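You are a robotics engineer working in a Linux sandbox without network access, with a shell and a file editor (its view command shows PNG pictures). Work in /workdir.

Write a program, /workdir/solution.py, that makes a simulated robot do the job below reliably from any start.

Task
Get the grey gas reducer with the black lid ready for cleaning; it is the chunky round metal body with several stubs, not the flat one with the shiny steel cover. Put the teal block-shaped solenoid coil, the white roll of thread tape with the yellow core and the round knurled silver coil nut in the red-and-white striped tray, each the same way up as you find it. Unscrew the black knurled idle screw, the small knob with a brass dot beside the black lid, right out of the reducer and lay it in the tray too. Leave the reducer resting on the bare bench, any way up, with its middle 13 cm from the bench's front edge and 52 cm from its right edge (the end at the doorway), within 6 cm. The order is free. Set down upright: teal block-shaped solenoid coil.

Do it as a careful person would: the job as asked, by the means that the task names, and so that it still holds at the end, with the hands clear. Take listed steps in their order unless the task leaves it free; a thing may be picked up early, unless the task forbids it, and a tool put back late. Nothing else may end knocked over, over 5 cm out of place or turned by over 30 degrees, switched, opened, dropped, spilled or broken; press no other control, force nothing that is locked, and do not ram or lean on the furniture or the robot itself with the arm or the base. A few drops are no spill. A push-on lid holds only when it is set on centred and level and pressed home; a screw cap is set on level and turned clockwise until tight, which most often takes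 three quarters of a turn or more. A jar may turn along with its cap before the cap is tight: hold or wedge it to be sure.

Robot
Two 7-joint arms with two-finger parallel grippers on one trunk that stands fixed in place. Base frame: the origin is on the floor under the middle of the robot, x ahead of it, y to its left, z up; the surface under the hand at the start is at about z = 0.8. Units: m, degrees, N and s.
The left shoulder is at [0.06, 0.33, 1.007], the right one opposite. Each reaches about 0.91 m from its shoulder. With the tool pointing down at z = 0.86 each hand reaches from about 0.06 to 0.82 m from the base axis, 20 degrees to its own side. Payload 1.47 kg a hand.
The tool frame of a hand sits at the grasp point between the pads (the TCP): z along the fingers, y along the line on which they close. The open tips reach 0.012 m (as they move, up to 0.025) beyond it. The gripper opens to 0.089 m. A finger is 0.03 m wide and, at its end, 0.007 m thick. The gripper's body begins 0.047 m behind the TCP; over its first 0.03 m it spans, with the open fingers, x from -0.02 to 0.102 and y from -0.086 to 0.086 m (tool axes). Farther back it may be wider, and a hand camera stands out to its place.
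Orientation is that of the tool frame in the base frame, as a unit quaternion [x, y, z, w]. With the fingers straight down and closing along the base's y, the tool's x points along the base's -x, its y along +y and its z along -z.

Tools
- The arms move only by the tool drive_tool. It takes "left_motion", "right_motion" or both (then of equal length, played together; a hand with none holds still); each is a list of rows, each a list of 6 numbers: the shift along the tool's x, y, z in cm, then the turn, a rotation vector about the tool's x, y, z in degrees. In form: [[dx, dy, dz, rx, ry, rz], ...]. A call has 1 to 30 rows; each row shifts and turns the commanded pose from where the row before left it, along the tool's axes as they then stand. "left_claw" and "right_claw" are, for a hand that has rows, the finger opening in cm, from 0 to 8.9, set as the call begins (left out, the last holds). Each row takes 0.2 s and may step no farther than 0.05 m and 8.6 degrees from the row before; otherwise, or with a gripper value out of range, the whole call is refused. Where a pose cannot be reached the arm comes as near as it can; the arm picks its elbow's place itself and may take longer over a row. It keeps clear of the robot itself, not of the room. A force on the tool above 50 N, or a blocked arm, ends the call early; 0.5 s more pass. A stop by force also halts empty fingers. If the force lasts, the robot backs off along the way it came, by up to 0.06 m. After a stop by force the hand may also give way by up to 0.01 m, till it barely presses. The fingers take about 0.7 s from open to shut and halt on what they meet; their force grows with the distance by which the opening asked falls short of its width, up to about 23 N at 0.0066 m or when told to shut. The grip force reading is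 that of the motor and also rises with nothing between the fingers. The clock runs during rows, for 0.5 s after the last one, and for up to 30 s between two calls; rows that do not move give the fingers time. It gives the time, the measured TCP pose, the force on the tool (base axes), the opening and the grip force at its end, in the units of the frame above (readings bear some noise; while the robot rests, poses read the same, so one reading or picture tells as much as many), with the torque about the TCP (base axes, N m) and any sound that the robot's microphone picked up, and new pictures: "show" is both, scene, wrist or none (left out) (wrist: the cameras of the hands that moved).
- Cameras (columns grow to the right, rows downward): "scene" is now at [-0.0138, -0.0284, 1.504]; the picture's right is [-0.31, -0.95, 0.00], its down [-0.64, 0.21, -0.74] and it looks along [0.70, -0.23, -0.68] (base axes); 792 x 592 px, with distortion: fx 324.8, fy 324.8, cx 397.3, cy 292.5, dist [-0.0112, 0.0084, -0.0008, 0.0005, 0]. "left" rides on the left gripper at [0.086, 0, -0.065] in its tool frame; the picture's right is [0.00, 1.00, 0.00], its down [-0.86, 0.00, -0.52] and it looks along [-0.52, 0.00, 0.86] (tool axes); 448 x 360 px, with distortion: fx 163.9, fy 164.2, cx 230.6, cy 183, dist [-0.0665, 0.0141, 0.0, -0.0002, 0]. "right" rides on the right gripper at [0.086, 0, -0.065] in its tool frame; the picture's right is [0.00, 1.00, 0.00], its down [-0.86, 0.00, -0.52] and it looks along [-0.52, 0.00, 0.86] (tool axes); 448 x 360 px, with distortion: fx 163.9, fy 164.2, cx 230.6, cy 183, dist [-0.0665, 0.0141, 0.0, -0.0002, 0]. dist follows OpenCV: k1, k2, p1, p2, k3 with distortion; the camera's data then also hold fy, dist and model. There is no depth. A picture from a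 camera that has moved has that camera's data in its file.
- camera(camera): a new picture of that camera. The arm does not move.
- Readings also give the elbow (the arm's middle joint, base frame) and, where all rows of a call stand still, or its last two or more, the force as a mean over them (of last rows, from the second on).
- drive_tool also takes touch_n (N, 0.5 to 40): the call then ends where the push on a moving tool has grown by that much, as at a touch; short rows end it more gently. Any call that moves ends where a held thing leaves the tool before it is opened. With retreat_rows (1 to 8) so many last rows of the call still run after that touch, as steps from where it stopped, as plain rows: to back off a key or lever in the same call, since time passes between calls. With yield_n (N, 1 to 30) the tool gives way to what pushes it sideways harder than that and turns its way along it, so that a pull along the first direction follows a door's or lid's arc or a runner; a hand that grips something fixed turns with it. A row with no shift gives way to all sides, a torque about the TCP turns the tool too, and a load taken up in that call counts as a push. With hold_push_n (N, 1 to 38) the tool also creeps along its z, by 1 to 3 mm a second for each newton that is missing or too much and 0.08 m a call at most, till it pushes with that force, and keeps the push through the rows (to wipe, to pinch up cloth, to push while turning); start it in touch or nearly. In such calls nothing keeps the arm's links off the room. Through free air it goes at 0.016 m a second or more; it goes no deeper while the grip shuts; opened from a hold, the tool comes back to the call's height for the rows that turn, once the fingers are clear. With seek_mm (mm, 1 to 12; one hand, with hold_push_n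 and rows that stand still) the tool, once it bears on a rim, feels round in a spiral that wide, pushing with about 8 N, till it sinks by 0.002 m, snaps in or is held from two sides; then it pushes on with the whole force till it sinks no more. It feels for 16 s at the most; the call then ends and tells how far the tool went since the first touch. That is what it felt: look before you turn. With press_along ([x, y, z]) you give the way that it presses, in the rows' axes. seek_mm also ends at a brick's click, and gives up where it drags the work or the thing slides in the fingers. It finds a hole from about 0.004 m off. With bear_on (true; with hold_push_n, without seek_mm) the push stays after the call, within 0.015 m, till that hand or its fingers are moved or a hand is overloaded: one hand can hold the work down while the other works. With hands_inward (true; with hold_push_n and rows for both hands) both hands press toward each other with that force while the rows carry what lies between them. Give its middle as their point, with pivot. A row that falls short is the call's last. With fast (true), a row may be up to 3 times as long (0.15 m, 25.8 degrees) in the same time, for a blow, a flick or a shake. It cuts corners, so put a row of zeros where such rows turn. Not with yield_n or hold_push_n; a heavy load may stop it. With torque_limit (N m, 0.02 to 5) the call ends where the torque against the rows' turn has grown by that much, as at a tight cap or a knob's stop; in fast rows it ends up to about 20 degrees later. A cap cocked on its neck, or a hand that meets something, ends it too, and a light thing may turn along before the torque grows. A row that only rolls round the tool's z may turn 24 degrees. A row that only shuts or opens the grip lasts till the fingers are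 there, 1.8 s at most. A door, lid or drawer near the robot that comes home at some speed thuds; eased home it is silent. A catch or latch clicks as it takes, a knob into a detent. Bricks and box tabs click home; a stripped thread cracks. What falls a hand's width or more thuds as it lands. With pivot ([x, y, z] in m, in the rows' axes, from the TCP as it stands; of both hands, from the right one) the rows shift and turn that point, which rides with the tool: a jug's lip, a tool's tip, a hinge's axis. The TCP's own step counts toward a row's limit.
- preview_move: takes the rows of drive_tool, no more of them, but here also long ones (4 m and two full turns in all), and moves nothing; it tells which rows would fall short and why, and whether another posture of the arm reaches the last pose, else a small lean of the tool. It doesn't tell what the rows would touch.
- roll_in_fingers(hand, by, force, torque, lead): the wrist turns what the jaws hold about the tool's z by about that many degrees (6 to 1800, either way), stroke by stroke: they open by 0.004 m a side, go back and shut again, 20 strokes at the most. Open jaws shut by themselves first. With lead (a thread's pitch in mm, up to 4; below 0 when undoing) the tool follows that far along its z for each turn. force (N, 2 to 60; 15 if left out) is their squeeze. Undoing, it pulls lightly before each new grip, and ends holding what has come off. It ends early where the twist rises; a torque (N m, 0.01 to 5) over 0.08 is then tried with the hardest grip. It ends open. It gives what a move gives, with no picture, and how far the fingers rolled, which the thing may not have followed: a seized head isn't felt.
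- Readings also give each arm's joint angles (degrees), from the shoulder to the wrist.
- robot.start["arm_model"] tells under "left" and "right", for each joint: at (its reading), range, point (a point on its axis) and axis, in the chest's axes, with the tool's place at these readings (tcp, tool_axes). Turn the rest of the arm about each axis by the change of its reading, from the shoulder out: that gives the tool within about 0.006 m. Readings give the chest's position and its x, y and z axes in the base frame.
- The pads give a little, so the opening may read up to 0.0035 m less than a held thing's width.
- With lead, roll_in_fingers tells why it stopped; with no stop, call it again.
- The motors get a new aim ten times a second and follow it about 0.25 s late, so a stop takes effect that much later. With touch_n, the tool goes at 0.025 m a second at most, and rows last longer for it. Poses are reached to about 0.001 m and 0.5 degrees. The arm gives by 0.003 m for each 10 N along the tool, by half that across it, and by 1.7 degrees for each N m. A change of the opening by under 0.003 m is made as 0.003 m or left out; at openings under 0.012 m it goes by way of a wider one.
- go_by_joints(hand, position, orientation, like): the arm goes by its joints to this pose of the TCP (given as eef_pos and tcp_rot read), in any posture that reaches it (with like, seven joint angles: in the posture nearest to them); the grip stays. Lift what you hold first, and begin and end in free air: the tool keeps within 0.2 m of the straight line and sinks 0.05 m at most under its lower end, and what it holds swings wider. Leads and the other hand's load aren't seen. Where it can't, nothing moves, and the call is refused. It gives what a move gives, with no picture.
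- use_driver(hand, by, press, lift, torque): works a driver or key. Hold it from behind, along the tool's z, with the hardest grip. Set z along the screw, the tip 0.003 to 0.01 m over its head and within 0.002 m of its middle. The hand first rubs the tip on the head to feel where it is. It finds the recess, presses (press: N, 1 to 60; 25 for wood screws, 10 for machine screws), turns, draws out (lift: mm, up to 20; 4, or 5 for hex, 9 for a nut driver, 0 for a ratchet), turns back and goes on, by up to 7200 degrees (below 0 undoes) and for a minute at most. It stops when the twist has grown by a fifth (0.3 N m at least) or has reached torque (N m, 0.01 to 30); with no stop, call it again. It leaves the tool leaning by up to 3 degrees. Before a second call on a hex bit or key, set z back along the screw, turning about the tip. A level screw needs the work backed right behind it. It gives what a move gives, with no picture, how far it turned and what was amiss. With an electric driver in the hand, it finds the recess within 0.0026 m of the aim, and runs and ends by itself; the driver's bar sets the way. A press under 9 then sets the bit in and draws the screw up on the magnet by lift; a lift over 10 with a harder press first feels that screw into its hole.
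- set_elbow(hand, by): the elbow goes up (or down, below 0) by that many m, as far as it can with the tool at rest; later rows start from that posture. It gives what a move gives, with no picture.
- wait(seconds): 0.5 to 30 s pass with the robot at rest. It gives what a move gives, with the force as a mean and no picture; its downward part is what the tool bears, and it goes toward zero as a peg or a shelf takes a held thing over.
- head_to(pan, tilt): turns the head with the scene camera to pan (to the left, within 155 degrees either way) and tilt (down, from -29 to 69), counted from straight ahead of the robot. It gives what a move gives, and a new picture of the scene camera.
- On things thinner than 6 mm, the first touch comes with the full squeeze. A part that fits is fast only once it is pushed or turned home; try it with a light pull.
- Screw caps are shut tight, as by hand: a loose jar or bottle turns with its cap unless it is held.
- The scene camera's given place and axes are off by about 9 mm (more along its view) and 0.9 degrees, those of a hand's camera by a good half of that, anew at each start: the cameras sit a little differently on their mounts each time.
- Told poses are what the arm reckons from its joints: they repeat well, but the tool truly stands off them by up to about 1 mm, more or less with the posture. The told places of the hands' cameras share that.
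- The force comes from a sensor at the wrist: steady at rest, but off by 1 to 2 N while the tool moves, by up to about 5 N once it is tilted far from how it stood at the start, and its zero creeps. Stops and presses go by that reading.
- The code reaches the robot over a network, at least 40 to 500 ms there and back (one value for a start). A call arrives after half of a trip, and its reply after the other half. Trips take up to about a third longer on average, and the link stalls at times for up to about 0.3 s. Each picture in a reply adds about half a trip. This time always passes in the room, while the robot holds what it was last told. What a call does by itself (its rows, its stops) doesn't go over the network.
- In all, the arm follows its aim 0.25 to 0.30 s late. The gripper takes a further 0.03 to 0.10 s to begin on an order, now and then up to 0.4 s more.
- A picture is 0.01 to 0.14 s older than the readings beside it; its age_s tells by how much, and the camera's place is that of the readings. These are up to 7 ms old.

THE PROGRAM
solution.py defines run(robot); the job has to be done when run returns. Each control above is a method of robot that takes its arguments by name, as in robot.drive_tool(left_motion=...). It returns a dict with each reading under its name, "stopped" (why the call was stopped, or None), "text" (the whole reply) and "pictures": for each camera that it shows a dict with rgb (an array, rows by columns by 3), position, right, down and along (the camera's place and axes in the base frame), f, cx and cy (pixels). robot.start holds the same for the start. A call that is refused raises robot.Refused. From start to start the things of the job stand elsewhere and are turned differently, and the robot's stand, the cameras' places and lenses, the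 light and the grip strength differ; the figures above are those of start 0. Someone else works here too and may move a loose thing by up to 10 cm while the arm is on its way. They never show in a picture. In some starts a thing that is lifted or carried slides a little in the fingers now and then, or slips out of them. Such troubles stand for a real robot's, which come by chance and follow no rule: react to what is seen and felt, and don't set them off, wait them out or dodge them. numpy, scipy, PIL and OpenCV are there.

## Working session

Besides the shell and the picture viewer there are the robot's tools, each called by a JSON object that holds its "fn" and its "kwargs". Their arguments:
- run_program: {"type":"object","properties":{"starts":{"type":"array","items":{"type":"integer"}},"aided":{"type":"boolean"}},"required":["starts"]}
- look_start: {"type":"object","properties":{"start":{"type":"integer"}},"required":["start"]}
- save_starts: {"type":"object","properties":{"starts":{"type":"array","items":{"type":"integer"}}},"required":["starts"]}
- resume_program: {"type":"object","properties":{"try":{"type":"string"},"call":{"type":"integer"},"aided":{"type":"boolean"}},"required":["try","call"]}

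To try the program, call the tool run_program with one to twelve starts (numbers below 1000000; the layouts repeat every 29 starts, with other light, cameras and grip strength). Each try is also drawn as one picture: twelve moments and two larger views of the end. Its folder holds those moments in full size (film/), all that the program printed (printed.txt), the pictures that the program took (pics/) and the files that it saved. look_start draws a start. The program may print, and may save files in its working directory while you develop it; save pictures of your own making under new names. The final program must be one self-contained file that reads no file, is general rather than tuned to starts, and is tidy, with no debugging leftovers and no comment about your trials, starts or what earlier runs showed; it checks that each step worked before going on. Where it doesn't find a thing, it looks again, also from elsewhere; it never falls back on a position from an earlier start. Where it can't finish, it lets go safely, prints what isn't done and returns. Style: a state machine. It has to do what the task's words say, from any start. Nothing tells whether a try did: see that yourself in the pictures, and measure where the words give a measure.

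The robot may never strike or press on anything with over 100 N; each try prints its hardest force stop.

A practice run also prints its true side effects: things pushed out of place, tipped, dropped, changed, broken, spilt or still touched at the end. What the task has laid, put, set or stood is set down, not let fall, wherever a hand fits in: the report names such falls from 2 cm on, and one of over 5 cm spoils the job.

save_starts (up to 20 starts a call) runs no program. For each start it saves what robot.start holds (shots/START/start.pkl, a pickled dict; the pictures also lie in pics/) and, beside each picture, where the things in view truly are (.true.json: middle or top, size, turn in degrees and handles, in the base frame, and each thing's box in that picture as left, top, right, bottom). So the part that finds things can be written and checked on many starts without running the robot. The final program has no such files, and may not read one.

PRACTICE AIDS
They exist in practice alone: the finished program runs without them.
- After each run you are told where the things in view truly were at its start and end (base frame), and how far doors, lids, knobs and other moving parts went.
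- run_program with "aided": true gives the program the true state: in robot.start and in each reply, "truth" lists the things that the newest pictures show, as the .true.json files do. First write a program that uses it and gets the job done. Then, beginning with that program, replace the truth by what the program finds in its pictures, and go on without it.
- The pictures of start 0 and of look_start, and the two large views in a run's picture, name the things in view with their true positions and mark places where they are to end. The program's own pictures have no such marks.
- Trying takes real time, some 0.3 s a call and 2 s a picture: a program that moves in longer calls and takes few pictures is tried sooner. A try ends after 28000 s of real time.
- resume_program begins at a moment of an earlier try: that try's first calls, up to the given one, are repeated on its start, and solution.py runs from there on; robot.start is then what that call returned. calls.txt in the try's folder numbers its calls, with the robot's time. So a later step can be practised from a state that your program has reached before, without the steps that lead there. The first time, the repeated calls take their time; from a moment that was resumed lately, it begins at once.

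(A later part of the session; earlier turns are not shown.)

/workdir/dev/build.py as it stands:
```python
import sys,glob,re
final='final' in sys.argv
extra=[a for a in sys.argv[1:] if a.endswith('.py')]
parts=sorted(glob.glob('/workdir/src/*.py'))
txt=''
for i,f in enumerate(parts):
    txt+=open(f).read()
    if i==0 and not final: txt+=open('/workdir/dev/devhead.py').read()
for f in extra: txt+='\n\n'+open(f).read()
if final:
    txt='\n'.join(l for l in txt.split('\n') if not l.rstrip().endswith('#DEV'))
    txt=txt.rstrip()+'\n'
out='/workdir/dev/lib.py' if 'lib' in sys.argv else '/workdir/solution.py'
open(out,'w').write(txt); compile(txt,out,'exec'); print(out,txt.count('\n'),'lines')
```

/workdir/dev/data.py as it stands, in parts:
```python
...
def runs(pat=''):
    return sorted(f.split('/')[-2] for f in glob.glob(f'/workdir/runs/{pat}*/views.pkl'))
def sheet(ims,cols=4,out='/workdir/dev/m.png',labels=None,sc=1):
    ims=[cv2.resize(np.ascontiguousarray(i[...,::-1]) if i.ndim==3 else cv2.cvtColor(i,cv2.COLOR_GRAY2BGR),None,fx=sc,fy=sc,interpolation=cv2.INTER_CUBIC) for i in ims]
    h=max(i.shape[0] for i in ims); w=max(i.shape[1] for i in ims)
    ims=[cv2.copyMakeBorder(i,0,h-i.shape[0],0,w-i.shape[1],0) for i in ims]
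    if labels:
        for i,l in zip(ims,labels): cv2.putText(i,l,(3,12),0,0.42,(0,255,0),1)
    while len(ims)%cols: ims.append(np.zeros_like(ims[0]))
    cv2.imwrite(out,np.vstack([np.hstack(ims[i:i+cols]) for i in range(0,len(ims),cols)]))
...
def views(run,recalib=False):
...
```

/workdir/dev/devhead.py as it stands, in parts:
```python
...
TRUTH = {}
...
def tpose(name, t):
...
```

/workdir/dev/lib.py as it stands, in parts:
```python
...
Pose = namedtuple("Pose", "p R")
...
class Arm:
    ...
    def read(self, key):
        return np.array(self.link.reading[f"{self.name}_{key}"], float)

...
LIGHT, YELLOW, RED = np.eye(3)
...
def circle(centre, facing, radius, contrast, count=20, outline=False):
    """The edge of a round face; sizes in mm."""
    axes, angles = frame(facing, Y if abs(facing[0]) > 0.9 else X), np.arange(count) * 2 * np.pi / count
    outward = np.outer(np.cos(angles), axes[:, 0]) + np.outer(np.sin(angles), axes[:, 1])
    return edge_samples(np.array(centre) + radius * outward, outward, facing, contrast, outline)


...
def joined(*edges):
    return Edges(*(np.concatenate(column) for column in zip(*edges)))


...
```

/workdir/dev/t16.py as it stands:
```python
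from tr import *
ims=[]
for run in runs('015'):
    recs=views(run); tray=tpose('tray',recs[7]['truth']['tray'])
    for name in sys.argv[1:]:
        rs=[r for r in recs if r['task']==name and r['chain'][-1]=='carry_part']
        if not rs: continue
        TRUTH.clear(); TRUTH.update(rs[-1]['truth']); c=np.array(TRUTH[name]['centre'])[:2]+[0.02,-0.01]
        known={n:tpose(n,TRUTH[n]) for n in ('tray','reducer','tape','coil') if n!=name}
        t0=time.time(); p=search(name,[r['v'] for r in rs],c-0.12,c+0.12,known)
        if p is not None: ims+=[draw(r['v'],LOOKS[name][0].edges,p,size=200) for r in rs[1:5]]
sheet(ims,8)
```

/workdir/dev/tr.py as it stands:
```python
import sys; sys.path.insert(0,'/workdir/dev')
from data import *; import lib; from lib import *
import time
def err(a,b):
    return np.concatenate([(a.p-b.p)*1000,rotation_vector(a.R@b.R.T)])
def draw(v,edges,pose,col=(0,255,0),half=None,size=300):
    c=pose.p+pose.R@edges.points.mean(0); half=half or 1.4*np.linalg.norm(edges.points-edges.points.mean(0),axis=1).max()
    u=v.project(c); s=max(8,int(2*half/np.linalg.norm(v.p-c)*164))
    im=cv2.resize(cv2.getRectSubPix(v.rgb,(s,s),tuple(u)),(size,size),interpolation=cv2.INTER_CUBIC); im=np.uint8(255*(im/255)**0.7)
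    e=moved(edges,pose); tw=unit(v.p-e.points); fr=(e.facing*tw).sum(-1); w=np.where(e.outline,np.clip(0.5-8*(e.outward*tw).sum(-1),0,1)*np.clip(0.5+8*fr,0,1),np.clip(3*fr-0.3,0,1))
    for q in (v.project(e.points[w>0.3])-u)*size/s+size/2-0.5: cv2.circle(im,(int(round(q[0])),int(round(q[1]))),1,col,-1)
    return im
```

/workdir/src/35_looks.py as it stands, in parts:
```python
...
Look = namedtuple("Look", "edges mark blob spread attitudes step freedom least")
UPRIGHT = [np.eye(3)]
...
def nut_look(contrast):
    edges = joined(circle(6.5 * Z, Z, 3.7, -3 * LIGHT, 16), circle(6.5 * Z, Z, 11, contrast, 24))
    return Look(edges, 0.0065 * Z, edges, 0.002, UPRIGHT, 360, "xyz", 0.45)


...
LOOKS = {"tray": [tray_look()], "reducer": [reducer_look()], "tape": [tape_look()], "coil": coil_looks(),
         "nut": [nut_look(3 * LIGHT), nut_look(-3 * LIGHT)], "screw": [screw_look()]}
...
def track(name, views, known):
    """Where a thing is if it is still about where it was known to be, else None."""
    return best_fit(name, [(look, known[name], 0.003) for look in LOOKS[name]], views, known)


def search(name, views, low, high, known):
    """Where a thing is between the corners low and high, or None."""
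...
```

```bash
cd /workdir && python3 - <<'EOF'
s=open('src/35_looks.py').read()
s=s.replace('''    edges = joined(circle(6.5 * Z, Z, 3.7, -3 * LIGHT, 16), circle(6.5 * Z, Z, 11, contrast, 24))
    return Look(edges, 0.0065 * Z, edges, 0.002, UPRIGHT, 360, "xyz", 0.45)''','''    """The middle circle speaks against rings with a wider hole, such as a spanner's."""
    edges = joined(circle(6.5 * Z, Z, 3.7, -3 * LIGHT, 20), circle(6.5 * Z, Z, 7.2, 1.5 * LIGHT, 10),
                   circle(6.5 * Z, Z, 11, contrast, 24))
    return Look(edges, 0.0065 * Z, edges, 0.002, UPRIGHT, 360, "xyz", 0.45)''')
open('src/35_looks.py','w').write(s)
EOF
python3 dev/build.py lib; cd dev; cat > t18.py <<'EOF'
from tr import *
low,high=np.array([0.25,-0.45]),np.array([0.92,0.40])
for run in runs('014')+runs('015'):
    recs=views(run); TRUTH.clear(); TRUTH.update(recs[7]['truth'])
    known={n:tpose(n,TRUTH[n]) for n in ('tray','reducer','tape','coil')}
    if run<'015': search('nut',[r['v'] for r in recs[:8]],low,high,known)
    for i,r in enumerate(recs):
        if r['task']=='nut' and r['chain'][-1] in('set_part_down','pick_part'):
            TRUTH.update(r['truth']); known={n:tpose(n,TRUTH[n]) for n in ('tray','reducer','tape','coil','nut')}
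            print(r['chain'][-1][:4],end=''); track('nut',[r['v']],known)
EOF
python3 t18.py > t18.out & cd /workdir/dev; python3 t16.py nut; cat > t19.py <<'EOF'
from tr import *
ims=[]
for run in runs('014'):
    recs=views(run)
    sets=[[r for r in recs if r['chain'][-1]=='lay_screw'][-1:],recs[-1:]]
    if run.endswith('t2'): sets=[recs[29:31],recs[31:33],recs[33:36],recs[35:36]]
    for rs in sets:
        TRUTH.clear(); TRUTH.update(rs[-1]['truth']); c=np.array(TRUTH['screw']['centre'])[:2]
        known={n:tpose(n,TRUTH[n]) for n in ('tray','reducer','tape','coil','nut')}
        p=search('screw',[r['v'] for r in rs],c-0.12,c+0.12,known)
        ims.append(draw(rs[-1]['v'],LOOKS['screw'][0].edges,p or Pose(np.array(TRUTH['screw']['centre']),np.eye(3)),col=(0,255,0) if p else (255,0,0),size=260))
sheet(ims,6)
EOF
python3 t19.py; wait; sort t18.out
```

```text
/workdir/dev/lib.py 901 lines
   missed nut 5 views rival 0.40/111 at [ 0.523 -0.05   0.805] truth [0.521, -0.064, 0.81]
   saw nut 5 views 0.76/208 err [0.1 0.1 0.8] yaw 0.0 tilt 0/180 rival 0.29/78 at [ 0.416 -0.214  0.8  ]
   missed nut 5 views rival 0.31/86 at [ 0.566 -0.146  0.803] truth [0.518, -0.111, 0.81]
   missed nut 5 views rival 0.37/101 at [ 0.524 -0.097  0.806] truth [0.52, -0.121, 0.81]
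   saw nut 5 views 0.78/214 err [-0.8 -0.8 -0.5] yaw 0.0 tilt 0/180 rival 0.28/70 at [ 0.607 -0.252  0.809]
   saw nut 5 views 0.77/213 err [0.9 0.2 1.2] yaw 0.0 tilt 0/180 rival 0.29/64 at [ 0.49  -0.019  0.815]
   saw nut 5 views 0.78/216 err [-0.8 -1.   1. ] yaw 0.0 tilt 0/180 rival 0.27/68 at [ 0.457 -0.033  0.814]
   missed nut 5 views rival 0.32/66 at [0.359 0.007 0.8  ] truth [0.463, -0.07, 0.827]
   saw screw 1 views 0.44/7 BAD err [ -14.9 -121.8    3.8] yaw 0.0 tilt 0/90 rival 0.37/16 at [ 0.413 -0.062  0.83 ]
   saw screw 1 views 0.55/27 err [1.9 2.2 0.3] yaw 0.0 tilt 0/90 rival 0.39/19 at [0.426 0.041 0.808]
   missed screw 1 views rival 0.28/14 at [0.436 0.038 0.802] truth [0.471, -0.022, 0.813]
   saw screw 1 views 0.57/28 BAD err [-0.4  0.7  8.5] yaw 0.0 tilt 0/90 rival 0.41/20 at [0.476 0.039 0.809]
   saw screw 2 views 0.45/6 BAD err [ -7.9 -12.   -3.2] yaw 0.0 tilt 0/90 rival 0.33/16 at [ 0.438 -0.205  0.813]
   saw screw 2 views 0.43/38 BAD err [120.3 -34.   -1.1] yaw 0.0 tilt 0/90 rival 0.61/37 at [ 0.569 -0.126  0.814]
   saw screw 3 views 0.45/41 BAD err [  0.7  -6.6 -10.8] yaw 0.0 tilt 0/90 rival 0.45/6 at [ 0.465 -0.041  0.808]
   saw screw 1 views 0.46/22 BAD err [  0.8  -7.1 -12.6] yaw 0.0 tilt 0/90 rival 0.46/18 at [ 0.563 -0.126  0.808]
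   saw screw 1 views 0.50/24 BAD err [ 0.7 -0.5 13.8] yaw 0.0 tilt 0/90 
   saw screw 1 views 0.58/28 BAD err [-0.6 -0.4 11.1] yaw 0.0 tilt 0/90 
   saw screw 1 views 0.58/28 err [ 0.9 -0.1 -3. ] yaw 0.0 tilt 0/90 
   saw screw 1 views 0.62/30 BAD err [0.9 0.1 7.8] yaw 0.0 tilt 0/90 rival 0.39/19 at [ 0.412 -0.118  0.831]
   missed screw 1 views  truth [0.424, -0.122, 0.813]
   saw screw 1 views 0.56/27 BAD err [2.3 3.4 6.3] yaw 0.0 tilt 0/90 rival 0.36/17 at [ 0.455 -0.062  0.811]
   missed screw 1 views rival 0.24/11 at [ 0.387 -0.07   0.818] truth [0.378, -0.123, 0.813]
   saw screw 1 views 0.48/23 err [-2.4 -0.8 -2.4] yaw 0.0 tilt 0/90 rival 0.43/21 at [ 0.335 -0.251  0.812]
   saw screw 1 views 0.60/29 BAD err [  1.3  -0.6 -10.6] yaw 0.0 tilt 0/90 
   saw screw 1 views 0.62/30 BAD err [ 1.5 -1.4 10.7] yaw 0.0 tilt 0/90 
   saw nut 8 views 0.67/294 err [-0.6 -0.7 -1. ] yaw 0.0 tilt 0/0 rival 0.49/213 at [ 0.749 -0.092  0.804]
   saw nut 8 views 0.70/307 err [ 1.4  1.4 -1.1] yaw 0.0 tilt 0/0 rival 0.47/207 at [ 0.701 -0.09   0.805]
   saw nut 8 views 0.73/287 err [-1.4 -2.3 -1.6] yaw 0.0 tilt 0/0 rival 0.49/56 at [ 0.694 -0.436  0.805]
   saw nut 8 views 0.73/321 err [-0.4 -0.9 -0.6] yaw 0.0 tilt 0/0 rival 0.52/80 at [ 0.8   -0.384  0.808]
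   saw nut 8 views 0.74/325 err [ 1.8 -0.1 -2.4] yaw 0.0 tilt 0/0 rival 0.50/57 at [ 0.749 -0.432  0.807]
   saw nut 8 views 0.75/330 err [ 1.1 -2.6  0.1] yaw 0.0 tilt 0/0 rival 0.44/194 at [ 0.706 -0.249  0.803]
   saw nut 8 views 0.76/331 err [ 0.4 -1.7 -0.8] yaw 0.0 tilt 0/0 rival 0.44/191 at [ 0.7   -0.145  0.804]
   saw nut 8 views 0.76/335 err [-0.9  0.3 -2.1] yaw 0.0 tilt 0/0 rival 0.43/109 at [ 0.747 -0.381  0.809]
pick   saw nut 1 views 0.68/40 BAD err [-1.3 -3.3  4. ] yaw 0.0 tilt 0/0 
pick   saw nut 1 views 0.69/41 err [ 0.4 -2.5  0.6] yaw 0.0 tilt 0/0 
pick   saw nut 1 views 0.69/41 err [1.5 0.8 1. ] yaw 0.0 tilt 0/0 rival 0.12/7 at [ 0.692 -0.108  0.8  ]
pick   saw nut 1 views 0.69/41 err [2.5 1.  1.7] yaw 0.0 tilt 0/0 rival 0.19/11 at [ 0.665 -0.057  0.823]
pick   saw nut 1 views 0.70/41 err [-0.   0.3  1. ] yaw 0.0 tilt 0/0 
pick   saw nut 1 views 0.70/42 err [ 0.8 -0.9 -0.5] yaw 0.0 tilt 0/0 
pick   saw nut 1 views 0.70/42 err [ 2.5 -0.8  1.5] yaw 0.0 tilt 0/0 
pick   saw nut 1 views 0.70/42 err [-0.4 -1.4 -0.6] yaw 0.0 tilt 0/0 
pick   saw nut 1 views 0.70/42 err [1.6 0.3 0.2] yaw 0.0 tilt 0/0 
pick   saw nut 1 views 0.71/42 err [-0.  -2.4 -1. ] yaw 0.0 tilt 0/0 
pick   saw nut 1 views 0.71/42 err [-0.4 -1.1 -0.5] yaw 0.0 tilt 0/0 
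pick   saw nut 1 views 0.71/42 err [-0.9 -0.9 -1.1] yaw 0.0 tilt 0/0 
pick   saw nut 1 views 0.71/42 err [2.5 1.  1.6] yaw 0.0 tilt 0/0 rival 0.29/17 at [ 0.663 -0.055  0.801]
pick   saw nut 1 views 0.72/43 err [ 1.  -1.1 -0.1] yaw 0.0 tilt 0/0 
pick   saw nut 1 views 0.72/43 err [-1.1 -2.5 -2.6] yaw 0.0 tilt 0/0 
pick   saw nut 1 views 0.73/43 err [ 0.2 -1.8 -0.4] yaw 0.0 tilt 0/0 
pick   saw nut 1 views 0.73/43 err [-2.5 -3.4  0.6] yaw 0.0 tilt 0/0 
set_   missed nut 1 views rival 0.18/11 at [ 0.446 -0.021  0.828] truth [0.446, -0.011, 0.81]
set_   missed nut 1 views rival 0.42/25 at [ 0.396 -0.072  0.824] truth [0.396, -0.062, 0.81]
set_   missed nut 1 views rival 0.44/26 at [ 0.395 -0.072  0.827] truth [0.396, -0.061, 0.81]
set_   missed nut 1 views rival 0.44/26 at [ 0.396 -0.072  0.824] truth [0.396, -0.063, 0.81]
set_   saw nut 1 views 0.49/29 BAD err [-1.2  2.9 -6.2] yaw 0.0 tilt 0/0 
set_   saw nut 1 views 0.51/30 BAD err [ 1.4  6.  -7.7] yaw 0.0 tilt 0/0 
set_   saw nut 1 views 0.53/31 BAD err [ 1.1  5.8 -5.7] yaw 0.0 tilt 0/0 rival 0.13/8 at [ 0.396 -0.014  0.815]
set_   saw nut 1 views 0.60/35 BAD err [-0.7  3.8 -7.4] yaw 0.0 tilt 0/0 rival 0.23/13 at [ 0.444 -0.071  0.826]
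```

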